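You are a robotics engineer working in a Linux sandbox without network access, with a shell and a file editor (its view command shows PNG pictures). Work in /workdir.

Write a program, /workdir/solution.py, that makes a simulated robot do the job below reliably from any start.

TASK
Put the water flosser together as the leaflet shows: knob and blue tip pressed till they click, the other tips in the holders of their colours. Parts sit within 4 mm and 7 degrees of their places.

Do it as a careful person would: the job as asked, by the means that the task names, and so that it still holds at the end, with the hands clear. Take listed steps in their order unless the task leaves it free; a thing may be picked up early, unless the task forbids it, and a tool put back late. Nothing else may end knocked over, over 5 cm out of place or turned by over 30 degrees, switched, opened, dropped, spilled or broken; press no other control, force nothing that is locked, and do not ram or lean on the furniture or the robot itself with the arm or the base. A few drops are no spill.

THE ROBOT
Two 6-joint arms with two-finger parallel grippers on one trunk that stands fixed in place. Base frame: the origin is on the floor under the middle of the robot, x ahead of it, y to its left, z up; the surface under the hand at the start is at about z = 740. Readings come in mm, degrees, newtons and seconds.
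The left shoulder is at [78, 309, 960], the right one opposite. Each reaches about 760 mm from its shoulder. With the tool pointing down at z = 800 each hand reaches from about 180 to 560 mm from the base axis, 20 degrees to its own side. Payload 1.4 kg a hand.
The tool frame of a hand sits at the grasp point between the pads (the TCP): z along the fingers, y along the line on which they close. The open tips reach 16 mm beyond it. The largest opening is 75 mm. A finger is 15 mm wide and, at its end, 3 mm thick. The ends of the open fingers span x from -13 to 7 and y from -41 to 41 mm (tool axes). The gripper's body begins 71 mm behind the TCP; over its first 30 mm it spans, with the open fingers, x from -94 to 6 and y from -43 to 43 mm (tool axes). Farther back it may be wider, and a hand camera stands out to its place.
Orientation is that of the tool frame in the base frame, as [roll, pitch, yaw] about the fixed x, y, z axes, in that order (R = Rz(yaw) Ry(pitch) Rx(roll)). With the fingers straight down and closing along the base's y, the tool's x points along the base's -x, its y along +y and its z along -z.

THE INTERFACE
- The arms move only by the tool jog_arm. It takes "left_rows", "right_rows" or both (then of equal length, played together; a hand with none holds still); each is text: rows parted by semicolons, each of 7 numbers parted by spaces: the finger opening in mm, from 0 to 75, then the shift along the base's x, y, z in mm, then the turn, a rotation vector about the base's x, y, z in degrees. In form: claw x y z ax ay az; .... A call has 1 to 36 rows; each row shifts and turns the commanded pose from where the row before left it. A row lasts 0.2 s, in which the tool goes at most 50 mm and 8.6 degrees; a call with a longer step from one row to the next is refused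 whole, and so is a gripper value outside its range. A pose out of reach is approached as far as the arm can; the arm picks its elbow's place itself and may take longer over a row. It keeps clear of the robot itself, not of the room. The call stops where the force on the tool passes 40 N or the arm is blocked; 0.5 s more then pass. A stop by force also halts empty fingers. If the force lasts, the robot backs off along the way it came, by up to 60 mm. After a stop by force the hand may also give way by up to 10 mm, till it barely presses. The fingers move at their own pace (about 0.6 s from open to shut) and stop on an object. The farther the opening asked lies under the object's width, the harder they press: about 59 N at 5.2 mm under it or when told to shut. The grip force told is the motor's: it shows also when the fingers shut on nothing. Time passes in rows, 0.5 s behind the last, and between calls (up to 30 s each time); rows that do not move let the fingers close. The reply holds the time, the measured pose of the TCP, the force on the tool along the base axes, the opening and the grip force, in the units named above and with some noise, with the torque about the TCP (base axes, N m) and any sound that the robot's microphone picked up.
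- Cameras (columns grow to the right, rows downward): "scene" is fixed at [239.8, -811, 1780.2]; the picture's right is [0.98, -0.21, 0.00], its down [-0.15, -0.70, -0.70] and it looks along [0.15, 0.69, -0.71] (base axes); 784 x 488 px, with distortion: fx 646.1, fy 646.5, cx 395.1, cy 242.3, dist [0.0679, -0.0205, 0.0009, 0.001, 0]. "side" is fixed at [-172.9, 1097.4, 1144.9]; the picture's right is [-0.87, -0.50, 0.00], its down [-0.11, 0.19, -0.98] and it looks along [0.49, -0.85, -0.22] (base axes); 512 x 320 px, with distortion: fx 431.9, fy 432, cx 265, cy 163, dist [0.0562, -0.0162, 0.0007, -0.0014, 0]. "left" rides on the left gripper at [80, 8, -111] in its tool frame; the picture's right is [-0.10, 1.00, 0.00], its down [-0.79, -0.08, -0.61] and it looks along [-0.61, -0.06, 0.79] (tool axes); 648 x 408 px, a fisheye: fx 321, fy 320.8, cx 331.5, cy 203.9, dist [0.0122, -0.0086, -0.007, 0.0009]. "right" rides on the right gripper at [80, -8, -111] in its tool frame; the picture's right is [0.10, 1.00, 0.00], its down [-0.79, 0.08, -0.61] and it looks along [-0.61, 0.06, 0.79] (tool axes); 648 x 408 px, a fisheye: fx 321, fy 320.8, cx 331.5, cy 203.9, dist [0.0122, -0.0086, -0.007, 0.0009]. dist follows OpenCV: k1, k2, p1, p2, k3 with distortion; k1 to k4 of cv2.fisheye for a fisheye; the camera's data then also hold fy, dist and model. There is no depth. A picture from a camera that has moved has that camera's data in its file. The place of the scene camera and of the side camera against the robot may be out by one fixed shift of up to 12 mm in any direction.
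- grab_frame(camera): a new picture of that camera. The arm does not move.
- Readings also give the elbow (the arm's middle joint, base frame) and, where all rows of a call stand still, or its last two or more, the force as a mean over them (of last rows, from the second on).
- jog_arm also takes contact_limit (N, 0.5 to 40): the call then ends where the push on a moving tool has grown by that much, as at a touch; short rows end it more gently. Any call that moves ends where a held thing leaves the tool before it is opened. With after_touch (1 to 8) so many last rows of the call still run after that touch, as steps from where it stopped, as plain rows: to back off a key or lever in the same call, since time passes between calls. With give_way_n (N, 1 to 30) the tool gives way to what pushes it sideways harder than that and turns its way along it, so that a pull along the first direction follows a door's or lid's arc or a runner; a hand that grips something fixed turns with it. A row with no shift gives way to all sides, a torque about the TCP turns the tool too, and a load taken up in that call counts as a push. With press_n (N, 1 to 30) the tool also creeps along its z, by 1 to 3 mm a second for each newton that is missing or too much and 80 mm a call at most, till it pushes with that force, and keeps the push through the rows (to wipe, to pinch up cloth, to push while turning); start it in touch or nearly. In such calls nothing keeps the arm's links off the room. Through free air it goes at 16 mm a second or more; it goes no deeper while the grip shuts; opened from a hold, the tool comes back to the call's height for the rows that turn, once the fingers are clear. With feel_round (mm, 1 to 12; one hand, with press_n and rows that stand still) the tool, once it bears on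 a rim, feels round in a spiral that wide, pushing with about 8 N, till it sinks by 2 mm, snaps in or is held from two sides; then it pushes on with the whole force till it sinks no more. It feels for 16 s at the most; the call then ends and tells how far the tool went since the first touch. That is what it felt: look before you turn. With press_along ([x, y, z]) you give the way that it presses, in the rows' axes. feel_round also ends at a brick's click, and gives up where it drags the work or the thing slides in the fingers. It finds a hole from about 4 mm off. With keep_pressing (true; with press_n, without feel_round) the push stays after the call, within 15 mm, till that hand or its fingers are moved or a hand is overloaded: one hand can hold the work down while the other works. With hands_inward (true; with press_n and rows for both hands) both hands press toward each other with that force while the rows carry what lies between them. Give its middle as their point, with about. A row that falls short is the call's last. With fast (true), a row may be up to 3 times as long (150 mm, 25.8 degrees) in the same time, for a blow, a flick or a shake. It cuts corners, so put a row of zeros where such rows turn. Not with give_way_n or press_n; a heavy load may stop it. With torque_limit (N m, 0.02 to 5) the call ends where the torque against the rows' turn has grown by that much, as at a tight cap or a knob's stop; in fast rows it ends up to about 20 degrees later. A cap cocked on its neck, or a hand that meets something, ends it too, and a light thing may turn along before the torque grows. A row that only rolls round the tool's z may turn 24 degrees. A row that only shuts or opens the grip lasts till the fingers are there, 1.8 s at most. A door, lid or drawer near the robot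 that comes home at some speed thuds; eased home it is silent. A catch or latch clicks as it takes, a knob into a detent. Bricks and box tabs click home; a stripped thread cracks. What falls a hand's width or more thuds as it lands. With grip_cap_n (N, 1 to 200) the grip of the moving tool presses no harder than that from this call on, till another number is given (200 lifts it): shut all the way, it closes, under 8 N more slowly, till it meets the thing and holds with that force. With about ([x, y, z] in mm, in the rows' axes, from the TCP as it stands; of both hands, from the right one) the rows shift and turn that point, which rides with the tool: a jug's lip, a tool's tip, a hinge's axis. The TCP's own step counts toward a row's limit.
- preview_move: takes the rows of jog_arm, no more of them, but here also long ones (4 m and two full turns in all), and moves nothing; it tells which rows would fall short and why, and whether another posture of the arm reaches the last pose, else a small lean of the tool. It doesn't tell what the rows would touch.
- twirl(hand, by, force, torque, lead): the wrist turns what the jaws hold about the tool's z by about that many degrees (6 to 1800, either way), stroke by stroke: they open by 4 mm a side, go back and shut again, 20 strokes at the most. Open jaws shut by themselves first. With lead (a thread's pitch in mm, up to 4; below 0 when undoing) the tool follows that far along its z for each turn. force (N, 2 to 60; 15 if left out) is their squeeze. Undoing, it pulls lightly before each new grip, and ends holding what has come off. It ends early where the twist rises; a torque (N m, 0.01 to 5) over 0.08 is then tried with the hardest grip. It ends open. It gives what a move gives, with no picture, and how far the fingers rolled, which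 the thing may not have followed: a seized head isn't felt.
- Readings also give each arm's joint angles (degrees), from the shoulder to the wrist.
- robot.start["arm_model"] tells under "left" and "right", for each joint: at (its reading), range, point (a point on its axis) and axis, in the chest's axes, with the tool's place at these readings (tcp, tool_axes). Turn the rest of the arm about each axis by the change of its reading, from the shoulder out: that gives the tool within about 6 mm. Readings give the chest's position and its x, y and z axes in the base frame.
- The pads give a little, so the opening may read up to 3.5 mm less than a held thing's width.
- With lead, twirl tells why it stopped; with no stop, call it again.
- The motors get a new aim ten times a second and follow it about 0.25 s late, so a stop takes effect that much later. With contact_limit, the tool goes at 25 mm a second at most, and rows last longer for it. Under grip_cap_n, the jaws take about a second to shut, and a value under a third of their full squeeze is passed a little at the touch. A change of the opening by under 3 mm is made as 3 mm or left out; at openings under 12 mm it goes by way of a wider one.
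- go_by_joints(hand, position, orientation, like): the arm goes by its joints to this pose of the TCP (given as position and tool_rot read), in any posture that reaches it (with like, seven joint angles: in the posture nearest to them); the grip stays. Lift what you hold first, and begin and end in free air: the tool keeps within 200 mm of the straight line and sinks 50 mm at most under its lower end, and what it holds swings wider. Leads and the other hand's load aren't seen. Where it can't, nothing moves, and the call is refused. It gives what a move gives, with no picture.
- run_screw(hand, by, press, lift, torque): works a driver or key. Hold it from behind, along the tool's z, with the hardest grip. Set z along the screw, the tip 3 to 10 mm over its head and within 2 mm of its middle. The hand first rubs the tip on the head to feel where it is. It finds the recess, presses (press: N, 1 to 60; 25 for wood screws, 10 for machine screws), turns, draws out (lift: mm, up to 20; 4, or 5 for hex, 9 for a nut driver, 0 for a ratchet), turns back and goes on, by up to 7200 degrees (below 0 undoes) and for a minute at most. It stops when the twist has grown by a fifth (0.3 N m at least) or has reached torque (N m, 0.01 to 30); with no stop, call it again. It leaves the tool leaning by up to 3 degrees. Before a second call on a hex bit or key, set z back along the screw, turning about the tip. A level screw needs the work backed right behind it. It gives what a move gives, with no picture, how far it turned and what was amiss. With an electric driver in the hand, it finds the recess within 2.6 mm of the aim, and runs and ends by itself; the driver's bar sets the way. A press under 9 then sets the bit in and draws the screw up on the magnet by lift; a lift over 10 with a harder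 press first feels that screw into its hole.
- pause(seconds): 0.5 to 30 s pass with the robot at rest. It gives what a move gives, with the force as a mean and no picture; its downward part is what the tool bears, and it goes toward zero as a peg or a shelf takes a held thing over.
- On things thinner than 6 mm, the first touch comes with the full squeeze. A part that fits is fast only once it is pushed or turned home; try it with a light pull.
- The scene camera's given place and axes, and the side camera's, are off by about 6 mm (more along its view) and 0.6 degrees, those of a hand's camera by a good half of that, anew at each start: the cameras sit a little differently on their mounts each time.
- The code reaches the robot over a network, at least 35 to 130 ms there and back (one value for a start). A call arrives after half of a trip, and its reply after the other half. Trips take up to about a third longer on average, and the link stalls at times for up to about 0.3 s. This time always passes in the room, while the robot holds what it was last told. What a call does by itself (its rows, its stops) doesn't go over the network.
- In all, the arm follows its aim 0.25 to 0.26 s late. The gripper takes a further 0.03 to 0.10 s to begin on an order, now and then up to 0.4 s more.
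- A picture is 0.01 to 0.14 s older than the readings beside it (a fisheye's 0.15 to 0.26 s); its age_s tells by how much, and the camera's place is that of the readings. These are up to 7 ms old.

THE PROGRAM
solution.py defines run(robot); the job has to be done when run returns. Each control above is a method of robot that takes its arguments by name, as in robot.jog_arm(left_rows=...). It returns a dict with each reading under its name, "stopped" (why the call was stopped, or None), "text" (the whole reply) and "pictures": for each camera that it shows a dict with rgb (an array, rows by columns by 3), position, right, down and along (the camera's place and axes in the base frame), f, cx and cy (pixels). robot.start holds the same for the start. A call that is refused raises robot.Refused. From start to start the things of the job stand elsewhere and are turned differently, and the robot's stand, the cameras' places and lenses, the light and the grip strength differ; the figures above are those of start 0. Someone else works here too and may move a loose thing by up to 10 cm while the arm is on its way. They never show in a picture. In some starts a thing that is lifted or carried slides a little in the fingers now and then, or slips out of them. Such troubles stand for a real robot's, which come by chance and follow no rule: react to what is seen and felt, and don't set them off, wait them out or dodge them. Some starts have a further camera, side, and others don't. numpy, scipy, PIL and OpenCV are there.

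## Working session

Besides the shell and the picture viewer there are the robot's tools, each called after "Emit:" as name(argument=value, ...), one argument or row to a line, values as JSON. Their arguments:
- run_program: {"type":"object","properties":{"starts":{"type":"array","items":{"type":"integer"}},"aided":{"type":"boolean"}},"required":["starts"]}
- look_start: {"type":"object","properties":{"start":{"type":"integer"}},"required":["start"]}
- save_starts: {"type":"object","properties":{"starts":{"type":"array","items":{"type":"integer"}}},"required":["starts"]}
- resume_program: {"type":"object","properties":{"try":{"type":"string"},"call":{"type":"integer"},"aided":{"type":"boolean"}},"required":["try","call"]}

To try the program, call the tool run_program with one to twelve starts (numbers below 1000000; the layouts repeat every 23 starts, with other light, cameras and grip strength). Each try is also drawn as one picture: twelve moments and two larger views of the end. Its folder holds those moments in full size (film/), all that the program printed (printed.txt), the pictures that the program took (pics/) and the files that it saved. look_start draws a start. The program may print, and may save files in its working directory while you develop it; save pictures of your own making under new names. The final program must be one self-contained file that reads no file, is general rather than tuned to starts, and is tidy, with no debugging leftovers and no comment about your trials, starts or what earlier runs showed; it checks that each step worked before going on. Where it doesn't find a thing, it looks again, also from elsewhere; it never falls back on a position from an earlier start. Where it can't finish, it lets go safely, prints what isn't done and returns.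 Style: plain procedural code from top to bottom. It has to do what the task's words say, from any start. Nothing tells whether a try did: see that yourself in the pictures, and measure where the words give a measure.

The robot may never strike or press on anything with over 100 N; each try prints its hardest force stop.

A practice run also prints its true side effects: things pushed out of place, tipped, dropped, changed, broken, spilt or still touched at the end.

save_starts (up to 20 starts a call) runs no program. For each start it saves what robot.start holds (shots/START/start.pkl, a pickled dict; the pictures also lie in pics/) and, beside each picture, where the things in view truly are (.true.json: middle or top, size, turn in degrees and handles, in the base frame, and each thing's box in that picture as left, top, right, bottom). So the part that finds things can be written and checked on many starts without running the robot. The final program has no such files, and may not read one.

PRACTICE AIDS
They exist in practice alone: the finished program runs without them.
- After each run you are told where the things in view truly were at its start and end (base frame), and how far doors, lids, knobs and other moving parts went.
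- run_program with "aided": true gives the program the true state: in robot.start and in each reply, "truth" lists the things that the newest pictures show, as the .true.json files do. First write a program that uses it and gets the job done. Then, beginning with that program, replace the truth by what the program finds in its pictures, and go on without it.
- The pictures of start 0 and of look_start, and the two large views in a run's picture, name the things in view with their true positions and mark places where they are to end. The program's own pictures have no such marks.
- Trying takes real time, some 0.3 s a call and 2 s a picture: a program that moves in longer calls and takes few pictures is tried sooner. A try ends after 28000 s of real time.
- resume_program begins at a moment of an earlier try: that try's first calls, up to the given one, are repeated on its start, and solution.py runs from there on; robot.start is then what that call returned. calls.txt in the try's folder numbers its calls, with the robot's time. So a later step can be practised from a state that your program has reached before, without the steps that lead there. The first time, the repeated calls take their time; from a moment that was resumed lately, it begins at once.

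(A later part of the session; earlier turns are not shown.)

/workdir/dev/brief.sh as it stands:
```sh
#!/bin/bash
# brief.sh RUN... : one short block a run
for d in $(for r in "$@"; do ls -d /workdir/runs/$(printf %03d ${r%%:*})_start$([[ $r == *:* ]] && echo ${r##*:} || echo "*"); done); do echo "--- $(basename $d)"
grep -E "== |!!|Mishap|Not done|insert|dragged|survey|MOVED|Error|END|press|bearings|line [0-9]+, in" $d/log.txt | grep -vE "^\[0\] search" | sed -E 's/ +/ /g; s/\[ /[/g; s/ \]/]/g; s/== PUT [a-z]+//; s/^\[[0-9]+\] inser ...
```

Emit:
run_program(
  starts=[124,126],
)

```text
start 124: the program ran to its end; ended at 483 s after 376 calls; force stops 0; side effects: none; picture: runs/022_start124/film.png
truly, at the start (base frame, mm): flosser base middle [336.0, -26.0, 774.0], turned 109.0 degrees; flosser tank middle [539.0, -33.0, 792.0], turned 180.0 degrees; flosser tank lid middle [438.0, -276.0, 752.0], turned -77.0 degrees; flosser wand middle [342.0, 200.0, 799.0], turned 27.0 degrees; pink flosser tip middle [493.0, 99.0, 792.0], turned -112.0 degrees; yellow flosser tip middle [543.0, 224.0, 792.0], turned -112.0 degrees; green flosser tip middle [510.0, 141.0, 792.0], turned -112.0 degrees; pressure knob middle [288.0, -281.0, 748.0], turned -86.0 degrees; blue flosser tip middle [526.0, 182.0, 792.0], turned -112.0 degrees; tip block middle [520.0, 161.0, 750.0], turned -112.0 degrees
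truly, at the end (base frame, mm): flosser base middle [336.0, -26.0, 774.0], turned 109.0 degrees; flosser tank middle [298.0, 16.0, 836.0], turned -149.0 degrees; flosser tank lid middle [298.0, 16.0, 894.0], turned -23.0 degrees; flosser wand middle [332.0, -82.0, 843.0], turned -4.0 degrees; pink flosser tip middle [395.0, -81.0, 831.0], turned -162.0 degrees; yellow flosser tip middle [384.0, -46.0, 831.0], turned -167.0 degrees; green flosser tip middle [371.0, -12.0, 831.0], turned -132.0 degrees; pressure knob middle [355.0, 38.0, 792.0], turned -68.0 degrees; blue flosser tip middle [331.0, -80.0, 935.0], turned -155.0 degrees; tip block middle [518.0, 160.0, 750.0], turned -111.0 degrees
The flosser is put together.

start 126: the program ran to its end; ended at 491 s after 366 calls; force stops 0; side effects: none; picture: runs/022_start126/film.png
truly, at the start (base frame, mm): flosser base middle [630.0, 131.0, 774.0], turned -85.0 degrees; flosser tank middle [479.0, 106.0, 792.0], turned 163.0 degrees; flosser tank lid middle [527.0, -53.0, 752.0], turned 0.0 degrees; flosser wand middle [696.0, 309.0, 799.0], turned -32.0 degrees; pink flosser tip middle [423.0, 242.0, 792.0], turned -88.0 degrees; yellow flosser tip middle [417.0, 377.0, 792.0], turned -88.0 degrees; green flosser tip middle [421.0, 287.0, 792.0], turned -88.0 degrees; pressure knob middle [511.0, 33.0, 748.0], turned 8.0 degrees; blue flosser tip middle [419.0, 332.0, 792.0], turned -88.0 degrees; tip block middle [422.0, 309.0, 750.0], turned -88.0 degrees
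truly, at the end (base frame, mm): flosser base middle [579.0, 247.0, 774.0], turned -96.0 degrees; flosser tank middle [596.0, 193.0, 836.0], turned 175.0 degrees; flosser tank lid middle [596.0, 193.0, 894.0], turned 23.0 degrees; flosser wand middle [606.0, 296.0, 843.0], turned -31.0 degrees; pink flosser tip middle [547.0, 320.0, 831.0], turned -28.0 degrees; yellow flosser tip middle [544.0, 287.0, 831.0], turned -107.0 degrees; green flosser tip middle [539.0, 251.0, 831.0], turned -96.0 degrees; pressure knob middle [536.0, 196.0, 792.0], turned 21.0 degrees; blue flosser tip middle [604.0, 296.0, 935.0], turned -85.0 degrees; tip block middle [421.0, 314.0, 750.0], turned -87.0 degrees
The flosser is put together.
```

```bash
cd /workdir; cat runs/022_start126/printed.txt | cut -c1-300; ls runs/022_start126 | grep -v jpg; dev/brief.sh 22; grep -o "[a-z]*:-1.0" runs/022_start*/log.txt | sort | uniq -c
```

```text
The flosser is put together.
calls.txt
film
film.png
log.pkl
log.txt
pics
printed.txt
solution.py
--- 022_start124
[8] ROUND['knob', 'tank', 'lid', 'wand', 'blue', 'green', 'yellow', 'pink'] [8] knob R 4/10: 4.5 ins <snap> pr7 OK; [53] tank R55/20: 1.2 ins OK; [94] lid R14/30: 3.0 ins OK; [126] wand L62/20: 1.2 ins OK; [160] blue L42/30: 3.8 ins <snap> pr6 OK; [203] green L42/20: 3.5 ins OK; [244] yellow L42/20: 4.5 ins OK; [284] pink L42/20: 5.2 ins pr1 ins OK; [375] ROUND[] [376] END real 606 s 

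--- 022_start126
[8] ROUND['knob', 'tank', 'lid', 'wand', 'blue', 'green', 'yellow', 'pink'] [8] base L50/30: 1.2 [26] dragged [568.3 246.5 -95.7] no; [26] knob L 4/10: 4.8 ins <snap> pr6 OK; [71] tank L55/30: 1.3 ins pr2 OK; [110] lid L14/30: 3.0 ins OK; [146] wand L62/40: 1.5 ins OK; [184] blue L42/30: 4.8 ins <snap> pr7 OK; [238] green L42/30: 3.5 ins OK; [267] yellow L42/40: 4.7 ins OK; [303] pink L42/10: 4.7 ins OK; [365] ROUND[] [366] END real 607 s 

      2 runs/022_start126/log.txt:tan:-1.0
```

View /workdir/runs/022_start126/film.png

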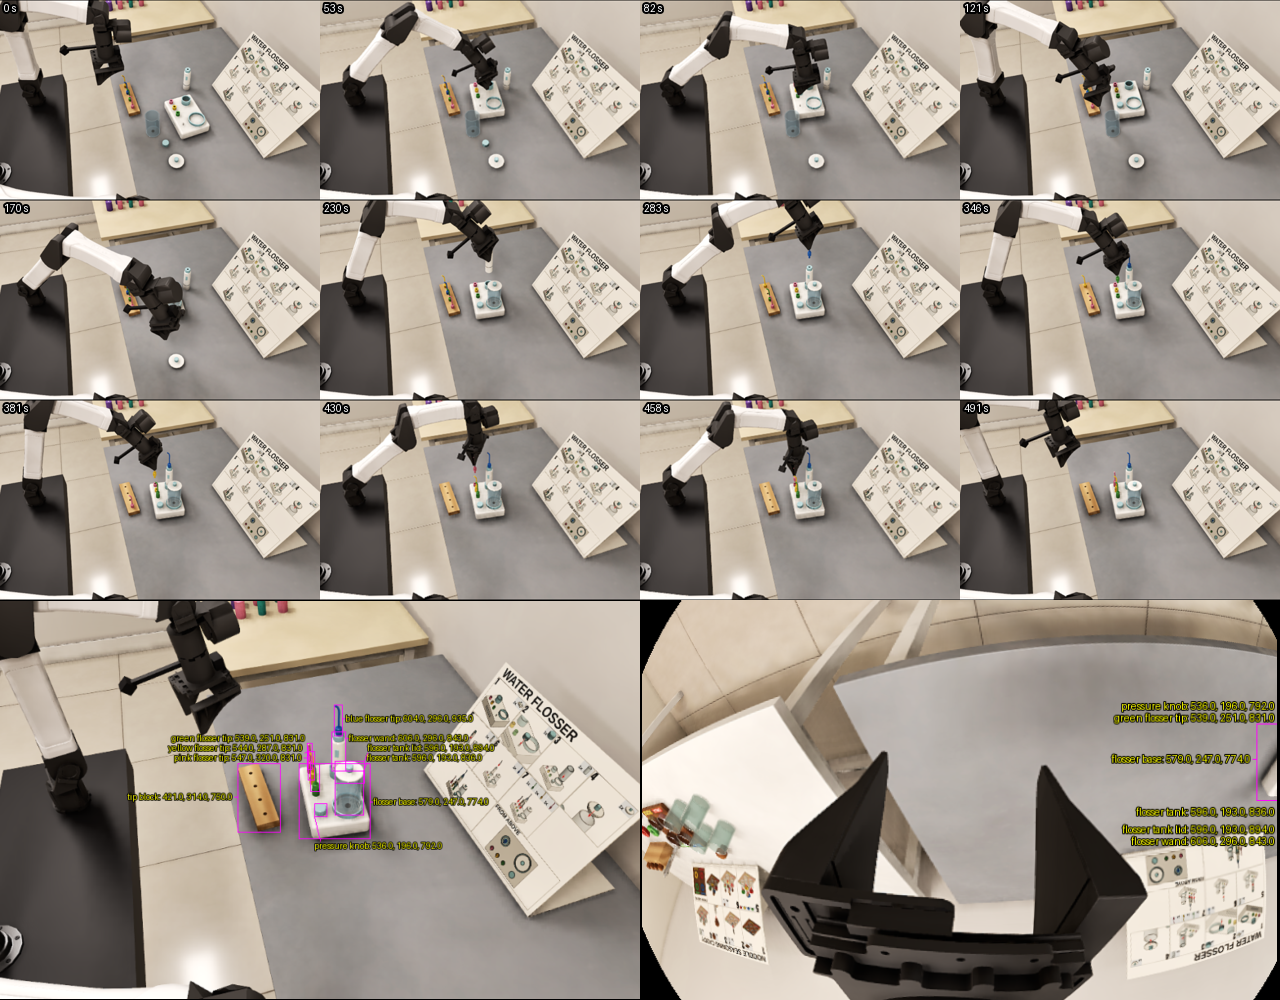

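Emit:
run_program(
  starts=[106,107,108,109,110,111,112,113,114,115,116,117],
)

```text
start 106: the program ran to its end; ended at 587 s after 400 calls; force stops 0; side effects: none; picture: runs/023_start106/film.png
truly, at the start (base frame, mm): flosser base middle [420.0, -137.0, 774.0], turned 49.0 degrees; flosser tank middle [475.0, -396.0, 792.0], turned -17.0 degrees; flosser tank lid middle [377.0, -323.0, 752.0], turned 40.0 degrees; flosser wand middle [460.0, 153.0, 799.0], turned 53.0 degrees; pink flosser tip middle [386.0, 70.0, 792.0], turned -91.0 degrees; yellow flosser tip middle [388.0, 205.0, 792.0], turned -91.0 degrees; green flosser tip middle [386.0, 115.0, 792.0], turned -91.0 degrees; pressure knob middle [672.0, -122.0, 748.0], turned 26.0 degrees; blue flosser tip middle [387.0, 160.0, 792.0], turned -91.0 degrees; tip block middle [389.0, 138.0, 750.0], turned -91.0 degrees
truly, at the end (base frame, mm): flosser base middle [421.0, -115.0, 774.0], turned -57.0 degrees; flosser tank middle [467.0, -147.0, 836.0], turned 16.0 degrees; flosser tank lid middle [467.0, -146.0, 894.0], turned 60.0 degrees; flosser wand middle [412.0, -59.0, 843.0], turned 27.0 degrees; pink flosser tip middle [349.0, -73.0, 831.0], turned -147.0 degrees; yellow flosser tip middle [368.0, -103.0, 831.0], turned -128.0 degrees; green flosser tip middle [388.0, -134.0, 831.0], turned -125.0 degrees; pressure knob middle [419.0, -181.0, 792.0], turned 10.0 degrees; blue flosser tip middle [410.0, -57.0, 935.0], turned -135.0 degrees; tip block middle [390.0, 138.0, 750.0], turned -91.0 degrees
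The flosser is put together.

start 107: the program ran to its end; ended at 156 s after 65 calls; force stops 0; side effects: none; picture: runs/023_start107/film.png
truly, at the start (base frame, mm): flosser base middle [521.0, -63.0, 774.0], turned 169.0 degrees; flosser tank middle [490.0, 99.0, 792.0], turned 158.0 degrees; flosser tank lid middle [283.0, -16.0, 752.0], turned -80.0 degrees; flosser wand middle [484.0, 309.0, 799.0], turned -119.0 degrees; pink flosser tip middle [358.0, 260.0, 792.0], turned -69.0 degrees; yellow flosser tip middle [310.0, 386.0, 792.0], turned -69.0 degrees; green flosser tip middle [342.0, 302.0, 792.0], turned -69.0 degrees; pressure knob middle [257.0, -85.0, 748.0], turned -30.0 degrees; blue flosser tip middle [326.0, 344.0, 792.0], turned -69.0 degrees; tip block middle [335.0, 324.0, 750.0], turned -69.0 degrees
truly, at the end (base frame, mm): flosser base middle [459.0, -20.0, 774.0], turned 169.0 degrees; flosser tank middle [490.0, 99.0, 792.0], turned 158.0 degrees; flosser tank lid middle [283.0, -16.0, 752.0], turned -80.0 degrees; flosser wand middle [484.0, 309.0, 799.0], turned -119.0 degrees; pink flosser tip middle [358.0, 260.0, 792.0], turned -69.0 degrees; yellow flosser tip middle [310.0, 386.0, 792.0], turned -69.0 degrees; green flosser tip middle [342.0, 302.0, 792.0], turned -69.0 degrees; pressure knob middle [257.0, -85.0, 748.0], turned -30.0 degrees; blue flosser tip middle [326.0, 344.0, 792.0], turned -69.0 degrees; tip block middle [335.0, 324.0, 750.0], turned -69.0 degrees
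Not done: knob, tank, lid, wand, blue, green, yellow, pink

start 108: the program ran to its end; ended at 854 s after 541 calls; force stops 0; side effects: none; picture: runs/023_start108/film.png
truly, at the start (base frame, mm): flosser base middle [493.0, 4.0, 774.0], turned 95.0 degrees; flosser tank middle [347.0, -200.0, 792.0], turned 103.0 degrees; flosser tank lid middle [364.0, 123.0, 752.0], turned 23.0 degrees; flosser wand middle [637.0, 267.0, 799.0], turned -86.0 degrees; pink flosser tip middle [385.0, 305.0, 792.0], turned -112.0 degrees; yellow flosser tip middle [436.0, 430.0, 792.0], turned -112.0 degrees; green flosser tip middle [402.0, 346.0, 792.0], turned -112.0 degrees; pressure knob middle [598.0, 104.0, 748.0], turned -104.0 degrees; blue flosser tip middle [419.0, 388.0, 792.0], turned -112.0 degrees; tip block middle [412.0, 366.0, 750.0], turned -112.0 degrees
truly, at the end (base frame, mm): flosser base middle [468.0, -9.0, 774.0], turned -122.0 degrees; flosser tank middle [458.0, -65.0, 836.0], turned 117.0 degrees; flosser tank lid middle [458.0, -66.0, 894.0], turned 2.0 degrees; flosser wand middle [514.0, 23.0, 843.0], turned -118.0 degrees; pink flosser tip middle [474.0, 73.0, 831.0], turned -172.0 degrees; yellow flosser tip middle [455.0, 43.0, 831.0], turned 159.0 degrees; green flosser tip middle [434.0, 12.0, 831.0], turned -136.0 degrees; pressure knob middle [406.0, -36.0, 792.0], turned -54.0 degrees; blue flosser tip middle [512.0, 23.0, 935.0], turned -123.0 degrees; tip block middle [410.0, 351.0, 750.0], turned -113.0 degrees
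The flosser is put together.

start 109: the program ran to its end; ended at 1017 s after 663 calls; force stops 0; side effects: none; picture: runs/023_start109/film.png
truly, at the start (base frame, mm): flosser base middle [591.0, 93.0, 774.0], turned -93.0 degrees; flosser tank middle [755.0, 154.0, 792.0], turned 112.0 degrees; flosser tank lid middle [518.0, -167.0, 752.0], turned -53.0 degrees; flosser wand middle [571.0, 235.0, 799.0], turned -87.0 degrees; pink flosser tip middle [471.0, 257.0, 792.0], turned -102.0 degrees; yellow flosser tip middle [500.0, 389.0, 792.0], turned -102.0 degrees; green flosser tip middle [480.0, 301.0, 792.0], turned -102.0 degrees; pressure knob middle [484.0, -3.0, 748.0], turned -74.0 degrees; blue flosser tip middle [490.0, 345.0, 792.0], turned -102.0 degrees; tip block middle [487.0, 323.0, 750.0], turned -102.0 degrees
truly, at the end (base frame, mm): flosser base middle [537.0, 96.0, 774.0], turned -57.0 degrees; flosser tank middle [584.0, 64.0, 836.0], turned 105.0 degrees; flosser tank lid middle [583.0, 64.0, 894.0], turned -31.0 degrees; flosser wand middle [528.0, 151.0, 843.0], turned -113.0 degrees; pink flosser tip middle [466.0, 137.0, 831.0], turned -129.0 degrees; yellow flosser tip middle [485.0, 107.0, 831.0], turned -135.0 degrees; green flosser tip middle [504.0, 76.0, 831.0], turned -97.0 degrees; pressure knob middle [535.0, 29.0, 792.0], turned -63.0 degrees; blue flosser tip middle [526.0, 152.0, 935.0], turned -105.0 degrees; tip block middle [487.0, 322.0, 750.0], turned -102.0 degrees
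The flosser is put together.

start 110: the program ran to its end; ended at 570 s after 403 calls; force stops 0; side effects: none; picture: runs/023_start110/film.png
truly, at the start (base frame, mm): flosser base middle [510.0, 74.0, 774.0], turned 178.0 degrees; flosser tank middle [626.0, -266.0, 792.0], turned 58.0 degrees; flosser tank lid middle [579.0, -99.0, 752.0], turned -85.0 degrees; flosser wand middle [664.0, 32.0, 799.0], turned -161.0 degrees; pink flosser tip middle [542.0, 251.0, 792.0], turned -78.0 degrees; yellow flosser tip middle [513.0, 383.0, 792.0], turned -78.0 degrees; green flosser tip middle [532.0, 295.0, 792.0], turned -78.0 degrees; pressure knob middle [385.0, -114.0, 748.0], turned -123.0 degrees; blue flosser tip middle [522.0, 339.0, 792.0], turned -78.0 degrees; tip block middle [529.0, 317.0, 750.0], turned -78.0 degrees
truly, at the end (base frame, mm): flosser base middle [441.0, 74.0, 774.0], turned -60.0 degrees; flosser tank middle [486.0, 39.0, 836.0], turned 97.0 degrees; flosser tank lid middle [486.0, 39.0, 894.0], turned -58.0 degrees; flosser wand middle [433.0, 130.0, 843.0], turned -146.0 degrees; pink flosser tip middle [370.0, 118.0, 831.0], turned -116.0 degrees; yellow flosser tip middle [389.0, 87.0, 831.0], turned -128.0 degrees; green flosser tip middle [407.0, 56.0, 831.0], turned -119.0 degrees; pressure knob middle [436.0, 7.0, 792.0], turned -116.0 degrees; blue flosser tip middle [432.0, 131.0, 935.0], turned -116.0 degrees; tip block middle [529.0, 311.0, 750.0], turned -79.0 degrees
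The flosser is put together.

start 111: the program ran to its end; ended at 853 s after 573 calls; force stops 0; side effects: none; picture: runs/023_start111/film.png
truly, at the start (base frame, mm): flosser base middle [616.0, 0.0, 774.0], turned 115.0 degrees; flosser tank middle [457.0, -35.0, 792.0], turned -120.0 degrees; flosser tank lid middle [383.0, 105.0, 752.0], turned -160.0 degrees; flosser wand middle [431.0, 491.0, 799.0], turned -149.0 degrees; pink flosser tip middle [417.0, 237.0, 792.0], turned -113.0 degrees; yellow flosser tip middle [469.0, 361.0, 792.0], turned -113.0 degrees; green flosser tip middle [434.0, 278.0, 792.0], turned -113.0 degrees; pressure knob middle [546.0, 253.0, 748.0], turned -121.0 degrees; blue flosser tip middle [452.0, 319.0, 792.0], turned -113.0 degrees; tip block middle [445.0, 298.0, 750.0], turned -113.0 degrees
truly, at the end (base frame, mm): flosser base middle [529.0, 111.0, 774.0], turned -70.0 degrees; flosser tank middle [568.0, 69.0, 836.0], turned -97.0 degrees; flosser tank lid middle [567.0, 69.0, 894.0], turned -158.0 degrees; flosser wand middle [531.0, 167.0, 843.0], turned 175.0 degrees; pink flosser tip middle [468.0, 166.0, 831.0], turned -133.0 degrees; yellow flosser tip middle [480.0, 133.0, 831.0], turned -144.0 degrees; green flosser tip middle [491.0, 98.0, 831.0], turned -106.0 degrees; pressure knob middle [512.0, 46.0, 792.0], turned -61.0 degrees; blue flosser tip middle [529.0, 167.0, 935.0], turned -89.0 degrees; tip block middle [445.0, 299.0, 750.0], turned -112.0 degrees
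The flosser is put together.

start 112: the program ran to its end; ended at 507 s after 372 calls; force stops 0; side effects: none; picture: runs/023_start112/film.png
truly, at the start (base frame, mm): flosser base middle [569.0, 129.0, 774.0], turned -91.0 degrees; flosser tank middle [532.0, -126.0, 792.0], turned -47.0 degrees; flosser tank lid middle [520.0, -241.0, 752.0], turned 72.0 degrees; flosser wand middle [387.0, 45.0, 799.0], turned -126.0 degrees; pink flosser tip middle [388.0, 136.0, 792.0], turned -99.0 degrees; yellow flosser tip middle [411.0, 269.0, 792.0], turned -99.0 degrees; green flosser tip middle [396.0, 180.0, 792.0], turned -99.0 degrees; pressure knob middle [385.0, -119.0, 748.0], turned -169.0 degrees; blue flosser tip middle [403.0, 224.0, 792.0], turned -99.0 degrees; tip block middle [401.0, 202.0, 750.0], turned -99.0 degrees
truly, at the end (base frame, mm): flosser base middle [569.0, 129.0, 774.0], turned -91.0 degrees; flosser tank middle [590.0, 76.0, 836.0], turned -25.0 degrees; flosser tank lid middle [590.0, 76.0, 894.0], turned 94.0 degrees; flosser wand middle [592.0, 180.0, 843.0], turned -103.0 degrees; pink flosser tip middle [532.0, 203.0, 831.0], turned -140.0 degrees; yellow flosser tip middle [531.0, 168.0, 831.0], turned -147.0 degrees; green flosser tip middle [530.0, 130.0, 831.0], turned -104.0 degrees; pressure knob middle [530.0, 75.0, 792.0], turned -140.0 degrees; blue flosser tip middle [590.0, 181.0, 935.0], turned -98.0 degrees; tip block middle [400.0, 202.0, 750.0], turned -100.0 degrees
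The flosser is put together.

start 113: the program ran to its end; ended at 576 s after 402 calls; force stops 0; side effects: none; picture: runs/023_start113/film.png
truly, at the start (base frame, mm): flosser base middle [558.0, 144.0, 774.0], turned 179.0 degrees; flosser tank middle [489.0, -23.0, 792.0], turned 178.0 degrees; flosser tank lid middle [341.0, 117.0, 752.0], turned 140.0 degrees; flosser wand middle [587.0, -60.0, 799.0], turned 131.0 degrees; pink flosser tip middle [436.0, 270.0, 792.0], turned -87.0 degrees; yellow flosser tip middle [429.0, 405.0, 792.0], turned -87.0 degrees; green flosser tip middle [433.0, 315.0, 792.0], turned -87.0 degrees; pressure knob middle [332.0, -77.0, 748.0], turned 33.0 degrees; blue flosser tip middle [431.0, 360.0, 792.0], turned -87.0 degrees; tip block middle [434.0, 337.0, 750.0], turned -87.0 degrees
truly, at the end (base frame, mm): flosser base middle [517.0, 116.0, 774.0], turned -50.0 degrees; flosser tank middle [566.0, 90.0, 836.0], turned -166.0 degrees; flosser tank lid middle [566.0, 90.0, 894.0], turned 155.0 degrees; flosser wand middle [500.0, 170.0, 843.0], turned 153.0 degrees; pink flosser tip middle [440.0, 148.0, 831.0], turned -110.0 degrees; yellow flosser tip middle [463.0, 121.0, 831.0], turned -122.0 degrees; green flosser tip middle [486.0, 93.0, 831.0], turned -110.0 degrees; pressure knob middle [523.0, 50.0, 792.0], turned 108.0 degrees; blue flosser tip middle [498.0, 170.0, 935.0], turned -98.0 degrees; tip block middle [435.0, 337.0, 750.0], turned -87.0 degrees
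The flosser is put together.

start 114: the program ran to its end; ended at 525 s after 369 calls; force stops 0; side effects: none; picture: runs/023_start114/film.png
truly, at the start (base frame, mm): flosser base middle [532.0, 123.0, 774.0], turned -166.0 degrees; flosser tank middle [592.0, -138.0, 792.0], turned -163.0 degrees; flosser tank lid middle [361.0, -59.0, 752.0], turned -110.0 degrees; flosser wand middle [428.0, 320.0, 799.0], turned -36.0 degrees; pink flosser tip middle [522.0, 286.0, 792.0], turned -104.0 degrees; yellow flosser tip middle [555.0, 417.0, 792.0], turned -104.0 degrees; green flosser tip middle [533.0, 330.0, 792.0], turned -104.0 degrees; pressure knob middle [447.0, -203.0, 748.0], turned -171.0 degrees; blue flosser tip middle [544.0, 373.0, 792.0], turned -104.0 degrees
truly, at the end (base frame, mm): flosser base middle [471.0, 84.0, 774.0], turned -75.0 degrees; flosser tank middle [505.0, 40.0, 836.0], turned -39.0 degrees; flosser tank lid middle [505.0, 40.0, 894.0], turned -95.0 degrees; flosser wand middle [478.0, 141.0, 843.0], turned -56.0 degrees; pink flosser tip middle [414.0, 145.0, 831.0], turned -141.0 degrees; yellow flosser tip middle [423.0, 111.0, 831.0], turned -141.0 degrees; green flosser tip middle [432.0, 75.0, 831.0], turned -109.0 degrees; pressure knob middle [449.0, 21.0, 792.0], turned -53.0 degrees; blue flosser tip middle [476.0, 141.0, 935.0], turned -118.0 degrees; tip block middle [540.0, 351.0, 750.0], turned -104.0 degrees
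The flosser is put together.

start 115: the program ran to its end; ended at 546 s after 399 calls; force stops 0; side effects: none; picture: runs/023_start115/film.png
truly, at the start (base frame, mm): flosser base middle [337.0, 338.0, 774.0], turned 83.0 degrees; flosser tank middle [441.0, 100.0, 792.0], turned 16.0 degrees; flosser tank lid middle [470.0, -248.0, 752.0], turned -35.0 degrees; flosser wand middle [641.0, 210.0, 799.0], turned 132.0 degrees; pink flosser tip middle [465.0, 267.0, 792.0], turned -121.0 degrees; yellow flosser tip middle [535.0, 383.0, 792.0], turned -121.0 degrees; green flosser tip middle [489.0, 306.0, 792.0], turned -121.0 degrees; pressure knob middle [570.0, 151.0, 748.0], turned 141.0 degrees; blue flosser tip middle [512.0, 344.0, 792.0], turned -121.0 degrees; tip block middle [502.0, 324.0, 750.0], turned -121.0 degrees
truly, at the end (base frame, mm): flosser base middle [336.0, 134.0, 774.0], turned 96.0 degrees; flosser tank middle [308.0, 183.0, 836.0], turned 71.0 degrees; flosser tank lid middle [308.0, 183.0, 894.0], turned 26.0 degrees; flosser wand middle [319.0, 80.0, 843.0], turned 100.0 degrees; pink flosser tip middle [379.0, 68.0, 831.0], turned -150.0 degrees; yellow flosser tip middle [377.0, 104.0, 831.0], turned -174.0 degrees; green flosser tip middle [372.0, 138.0, 831.0], turned -109.0 degrees; pressure knob middle [368.0, 192.0, 792.0], turned 176.0 degrees; blue flosser tip middle [317.0, 81.0, 935.0], turned -138.0 degrees; tip block middle [503.0, 322.0, 750.0], turned -121.0 degrees
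The flosser is put together.

start 116: the program ran to its end; ended at 746 s after 430 calls; force stops 0; side effects: none; picture: runs/023_start116/film.png
truly, at the start (base frame, mm): flosser base middle [659.0, -39.0, 774.0], turned 89.0 degrees; flosser tank middle [438.0, -7.0, 792.0], turned 150.0 degrees; flosser tank lid middle [572.0, 136.0, 752.0], turned 51.0 degrees; flosser wand middle [664.0, 273.0, 799.0], turned 74.0 degrees; pink flosser tip middle [445.0, 330.0, 792.0], turned -80.0 degrees; yellow flosser tip middle [421.0, 463.0, 792.0], turned -80.0 degrees; green flosser tip middle [437.0, 375.0, 792.0], turned -80.0 degrees; pressure knob middle [600.0, 216.0, 748.0], turned 66.0 degrees; blue flosser tip middle [429.0, 419.0, 792.0], turned -80.0 degrees; tip block middle [435.0, 397.0, 750.0], turned -80.0 degrees
truly, at the end (base frame, mm): flosser base middle [459.0, -4.0, 774.0], turned -68.0 degrees; flosser tank middle [477.0, -283.0, 769.0], turned -133.0 degrees; flosser tank lid middle [572.0, 136.0, 752.0], turned 51.0 degrees; flosser wand middle [664.0, 273.0, 799.0], turned 74.0 degrees; pink flosser tip middle [445.0, 330.0, 792.0], turned -80.0 degrees; yellow flosser tip middle [421.0, 463.0, 792.0], turned -80.0 degrees; green flosser tip middle [437.0, 375.0, 792.0], turned -80.0 degrees; pressure knob middle [444.0, -69.0, 792.0], turned 83.0 degrees; blue flosser tip middle [429.0, 419.0, 792.0], turned -80.0 degrees; tip block middle [435.0, 397.0, 750.0], turned -80.0 degrees
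Not done: tank, lid, wand, blue, green, yellow, pink

start 117: the program ran to its end; ended at 581 s after 406 calls; force stops 0; side effects: none; picture: runs/023_start117/film.png
truly, at the start (base frame, mm): flosser base middle [598.0, -21.0, 774.0], turned 149.0 degrees; flosser tank middle [661.0, -194.0, 792.0], turned 68.0 degrees; flosser tank lid middle [423.0, -157.0, 752.0], turned 52.0 degrees; flosser wand middle [641.0, 349.0, 799.0], turned -122.0 degrees; pink flosser tip middle [512.0, 137.0, 792.0], turned -66.0 degrees; yellow flosser tip middle [457.0, 261.0, 792.0], turned -66.0 degrees; green flosser tip middle [493.0, 178.0, 792.0], turned -66.0 degrees; pressure knob middle [369.0, 43.0, 748.0], turned 27.0 degrees; blue flosser tip middle [475.0, 220.0, 792.0], turned -66.0 degrees; tip block middle [486.0, 200.0, 750.0], turned -66.0 degrees
truly, at the end (base frame, mm): flosser base middle [512.0, -24.0, 774.0], turned -69.0 degrees; flosser tank middle [552.0, -64.0, 836.0], turned 84.0 degrees; flosser tank lid middle [551.0, -64.0, 894.0], turned 58.0 degrees; flosser wand middle [513.0, 33.0, 843.0], turned -162.0 degrees; pink flosser tip middle [449.0, 29.0, 831.0], turned -90.0 degrees; yellow flosser tip middle [463.0, -2.0, 831.0], turned -146.0 degrees; green flosser tip middle [476.0, -37.0, 831.0], turned -104.0 degrees; pressure knob middle [497.0, -89.0, 792.0], turned 0.0 degrees; blue flosser tip middle [512.0, 34.0, 935.0], turned -117.0 degrees; tip block middle [486.0, 199.0, 750.0], turned -66.0 degrees
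The flosser is put together.
```

```bash
cd /workdir; W=1800 dev/brief.sh 23
```

```text
--- 023_start106
[8] ROUND['knob', 'tank', 'lid', 'wand', 'blue', 'green', 'yellow', 'pink'] [8] base R50/10: 1.7 [26] dragged [417. -116.7 -56.3] no; [26] knob R 4/40: 5.3 ins <snap> pr9 OK; [89] tank R55/20: 1.2 ins OK; [132] lid R14/20: 3.0 ins OK; [167] wand L62/20: 1.2 ins pr2 OK; [216] blue L42/30: 4.5 ins <snap> pr5 OK; [277] green L42/30: 3.8 ins OK; [319] yellow L42/30: 3.9 ins OK; [361] pink L42/30: 4.0 ins OK; [399] ROUND[] [400] END real 885 s 

--- 023_start107
[8] ROUND['knob', 'tank', 'lid', 'wand', 'blue', 'green', 'yellow', 'pink'] [8] base R50/20: 1.8 Mishap: the base was not where it had been [20] search base True [20] survey no; Mishap: no grip suited the knob [23] survey no; Mishap: no grip suited the knob [26] survey no; Mishap: no grip suited the knob [29] survey no; Mishap: no grip suited the knob [32] survey no; Mishap: no grip suited the knob [35] survey no; Mishap: no grip suited the knob [38] survey no; Mishap: no grip suited the knob [41] survey no; Mishap: no grip suited the knob [48] ROUND['knob', 'tank', 'lid', 'wand', 'blue', 'green', 'yellow', 'pink'] [56] ROUND['knob', 'tank', 'lid', 'wand', 'blue', 'green', 'yellow', 'pink'] [64] ROUND['knob', 'tank', 'lid', 'wand', 'blue', 'green', 'yellow', 'pink'] Not done: knob, tank, lid, wand, blue, green, yellow, pink [65] END real 309 s 

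--- 023_start108
[8] ROUND['knob', 'tank', 'lid', 'wand', 'blue', 'green', 'yellow', 'pink'] [8] base R50/30: 2.3 [26] dragged [483.5 1.5 -154.3] no; [26] base L50/30: 1.3 Mishap: the fingers missed the base [39] base R50/40: 1.8 [57] dragged [485.1 50.4 -102.9] no; [57] knob L 4/30: 5.7 Mishap: the fingers missed the knob [109] knob L 4/30: 8.1 Mishap: the fingers missed the knob [134] knob L 4/30: 8.8 Mishap: the fingers missed the knob [173] base L50/20: 1.1 [187] !! jog_arm stopped in row 18 (left hand): the held thing left the tool [] Mishap: the base slipped out of the left hand [188] bearings [0. -0. 0. -0. -0.1 0.] [193] survey no; [193] knob L 4/40: 6.5 ins <snap> pr6 OK; [248] tank R55/20: 1.2 ins OK; [289] lid R14/30: 2.9 ins OK; [326] wand L62/30: 1.2 ins pr2 OK; [378] blue L42/30: 5.5 ins <snap> pr5 OK; [422] green L42/30: 3.9 ins OK; [460] yellow L18/50: 6.1 ins OK; [493] pink L42/40: 6.2 ins OK; [540] ROUND[] [541] END real 1131 s 

--- 023_start109
[8] ROUND['knob', 'tank', 'lid', 'wand', 'blue', 'green', 'yellow', 'pink'] [36] survey [36] base L50/30: 1.4 Mishap: the base was not where it had been [47] survey no; [47] base L50/30: 2.3 Mishap: the base was not where it had been [55] survey no; [55] base L50/40: 4.5 Mishap: the base was not where it had been [66] survey no; [66] base R50/60: 4.9 [101] dragged [565. 94.2 -52.1] no; [101] knob L 4/30: 5.7 Mishap: the knob was not where it had been [110] search yellow True (([493. , 404. , 746.3]), 1) MOVED 21 [110] survey no; [110] base L50/20: 1.1 [127] dragged [530.7 110.2 -57.3] no; [127] knob R 4/30: 6.8 ins <snap> pr5 OK; [175] tank L75/60: 4.3 ins pr1 ins pr1 ins pr1 ins pr1 ins pr1 ins pr3 OK; [403] lid L14/40: 3.5 Mishap: the lid was not where it had been [411] survey no; [411] lid R14/50: 4.0 ins OK;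 [459] wand L62/20: 1.2 ins OK; [499] blue L42/30: 4.2 ins <snap> pr7 OK; [545] green L42/20: 3.6 ins OK; [576] yellow L42/40: 4.0 ins OK; [612] pink L42/40: 4.0 ins OK; [662] ROUND[] [663] END real 1382 s 

--- 023_start110
[8] ROUND['knob', 'tank', 'lid', 'wand', 'blue', 'green', 'yellow', 'pink'] [8] base L50/30: 2.4 [35] dragged [447.3 78.8 -58.8] no; [35] knob R 4/20: 3.9 ins <snap> pr6 OK; [75] tank R55/30: 1.3 ins OK; [107] lid R14/30: 3.0 Mishap: the lid was not where it had been [119] search lid True (([660.1, -124.2, 739.9]), 0) MOVED 80 [119] survey no; [119] lid R14/40: 3.3 ins OK; [166] wand L62/50: 2.2 ins pr3 OK; [242] blue L42/30: 3.8 ins <snap> pr5 OK; [278] green L42/30: 3.5 ins OK; [322] yellow L42/40: 3.7 ins OK; [366] pink L42/40: 3.9 ins OK; [402] ROUND[] [403] END real 809 s 

--- 023_start111
[8] ROUND['knob', 'tank', 'lid', 'wand', 'blue', 'green', 'yellow', 'pink'] [8] base L50/50: 5.2 Mishap: the base was not where it had been [20] survey no; [20] base L50/50: 5.8 Mishap: the base was not where it had been [31] survey no; [31] base L50/40: 6.6 [84] dragged [600.4 104.4 60.7] no; [84] base L50/20: 2.6 Mishap: the base was not where it had been [95] survey no; [95] base L50/20: 4.2 [114] dragged [563.5 117.4 -57.2] no; [114] base L50/20: 1.1 [131] dragged [531.7 113.6 -70.2] no; [131] knob L 4/20: 5.5 ins <snap> pr5 OK; [204] tank L55/30: 1.3 ins OK; [263] lid L14/30: 3.1 ins pr2 OK; [314] wand L62/20: 1.2 ins OK; [382] blue L42/30: 4.4 ins <snap> pr6 OK; [428] green L42/20: 3.6 ins OK; [475] yellow L18/50: 4.2 ins OK; [510] pink L42/40: 4.3 ins OK; [555] yellow L42/20:12.0 OK; [572] ROUND[] [573] END real 1142 s 

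--- 023_start112
[8] ROUND['knob', 'tank', 'lid', 'wand', 'blue', 'green', 'yellow', 'pink'] [8] knob L 4/20: 4.0 ins <snap> pr5 OK; [54] tank L55/40: 1.8 ins OK; [104] lid R14/50: 3.9 ins pr2 OK; [163] wand L62/30: 1.2 ins OK; [203] blue L42/30: 5.0 ins <snap> pr6 OK; [245] green L42/30: 3.5 ins OK; [282] yellow L42/40: 4.6 ins OK; [333] pink L42/40: 5.0 ins OK; [371] ROUND[] [372] END real 749 s 

--- 023_start113
[8] ROUND['knob', 'tank', 'lid', 'wand', 'blue', 'green', 'yellow', 'pink'] [8] base L50/30: 2.4 Mishap: the base was not where it had been [17] search base True [17] survey no; [17] base L50/40: 3.5 [36] dragged [516.8 114.8 -50.7] no; [36] knob L 4/20: 5.2 ins <snap> pr5 OK; [94] tank L55/30: 1.3 ins OK; [125] lid L14/30: 3.0 ins OK; [153] wand L62/40: 1.5 ins OK; [192] blue L42/30: 3.7 ins <snap> pr5 OK; [245] green L42/30: 3.5 ins OK; [282] yellow L42/40: 3.8 ins OK; [328] pink L42/40: 3.8 ins OK; [390] ROUND['tank'] [394] survey OK; [401] ROUND[] [402] END real 896 s 

--- 023_start114
[8] ROUND['knob', 'tank', 'lid', 'wand', 'blue', 'green', 'yellow', 'pink'] [8] knob L 4/40: 4.3 ins <snap> pr6 OK; [52] tank R55/30: 1.3 ins OK; [87] base L50/20: 1.9 [106] dragged [476. 80.8 -74.7] no; [106] lid L14/30: 3.0 ins OK; [152] wand L62/20: 1.2 ins OK; [189] blue L42/30: 3.9 ins <snap> pr6 OK; [232] green L42/20: 3.6 ins OK; [276] yellow L18/50: 4.1 ins OK; [324] pink L42/40: 4.1 ins OK; [368] ROUND[] [369] END real 796 s 

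--- 023_start115
[8] ROUND['knob', 'tank', 'lid', 'wand', 'blue', 'green', 'yellow', 'pink'] [8] knob L 4/30: 4.2 ins <snap> pr6 OK; [57] tank L55/20: 1.2 ins OK; [92] base L50/20: 1.4 [109] dragged [328.7 127.7 95.7] no; [109] lid R14/30: 3.2 ins pr2 OK; [161] wand L62/30: 1.2 ins pr3 OK; [212] blue L42/30: 4.2 ins <snap> pr5 OK; [252] green L42/20: 3.8 ins OK; [299] yellow L42/10: 4.4 ins OK; [339] pink L42/ 0: 4.4 ins OK; [398] ROUND[] [399] END real 799 s 

--- 023_start116
[8] ROUND['knob', 'tank', 'lid', 'wand', 'blue', 'green', 'yellow', 'pink'] [8] base R50/60: 6.1 [26] dragged [626.2 -69.9 170.8] no; [26] base R50/40: 3.3 [44] dragged [559.2 -23.5 -104.7] no; [44] knob L 4/30: 5.9 ins <snap> pr5 OK; [93] tank R55/30: 1.3 ins pr1 ins pr1 Mishap: the right hand was sent out of reach Mishap: the right hand was sent out of reach Mishap: the right hand was sent out of reach ins ins no; [353] search tank True (([534.6, -316.8, 767.6]), 90) MOVED 249 [353] survey no; [353] base L50/30: 1.3 [371] dragged [470.6 -0.7 -66.5] no; Mishap: no grip suited the tank [374] survey no; Mishap: no grip suited the tank [381] survey no; Mishap: no grip suited the tank [389] survey no; Mishap: no grip suited the tank [397] survey no; Mishap: no grip suited the tank [405] survey no; Mishap: no grip suited the tank [413] ROUND['tank', 'lid', 'wand', 'blue', 'green', 'yellow', 'pink'] [421] ROUND['tank', 'lid', 'wand', 'blue', 'green', 'yellow', 'pink'] [429] ROUND['tank', 'lid', 'wand', 'blue', 'green', 'yellow', 'pink'] Not done: tank, lid, wand, blue, green, yellow, pink [430] END real 1085 s 

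--- 023_start117
[8] ROUND['knob', 'tank', 'lid', 'wand', 'blue', 'green', 'yellow', 'pink'] [8] base R50/50: 3.6 [26] dragged [582.2 -21.1 -131.6] no; [26] base R50/50: 2.6 [44] dragged [504.4 -19.4 -68.7] no; [44] knob R 4/30: 3.8 ins <snap> pr5 OK; [81] tank R55/40: 1.6 ins pr2 OK; [122] lid R14/30: 3.0 Mishap: the lid was not where it had been [138] search lid True (([349.5, -224.5, 740.1]), 0) MOVED 96 [138] survey no; [138] lid R14/30: 3.2 ins OK; [185] wand L62/30: 1.2 ins pr3 OK; [223] blue L42/30: 4.9 ins <snap> pr4 OK; [272] green L42/20: 3.8 ins OK; [311] yellow L42/30: 4.2 ins OK; [350] pink L18/50: 4.2 ins OK; [405] ROUND[] [406] END real 892 s 
```

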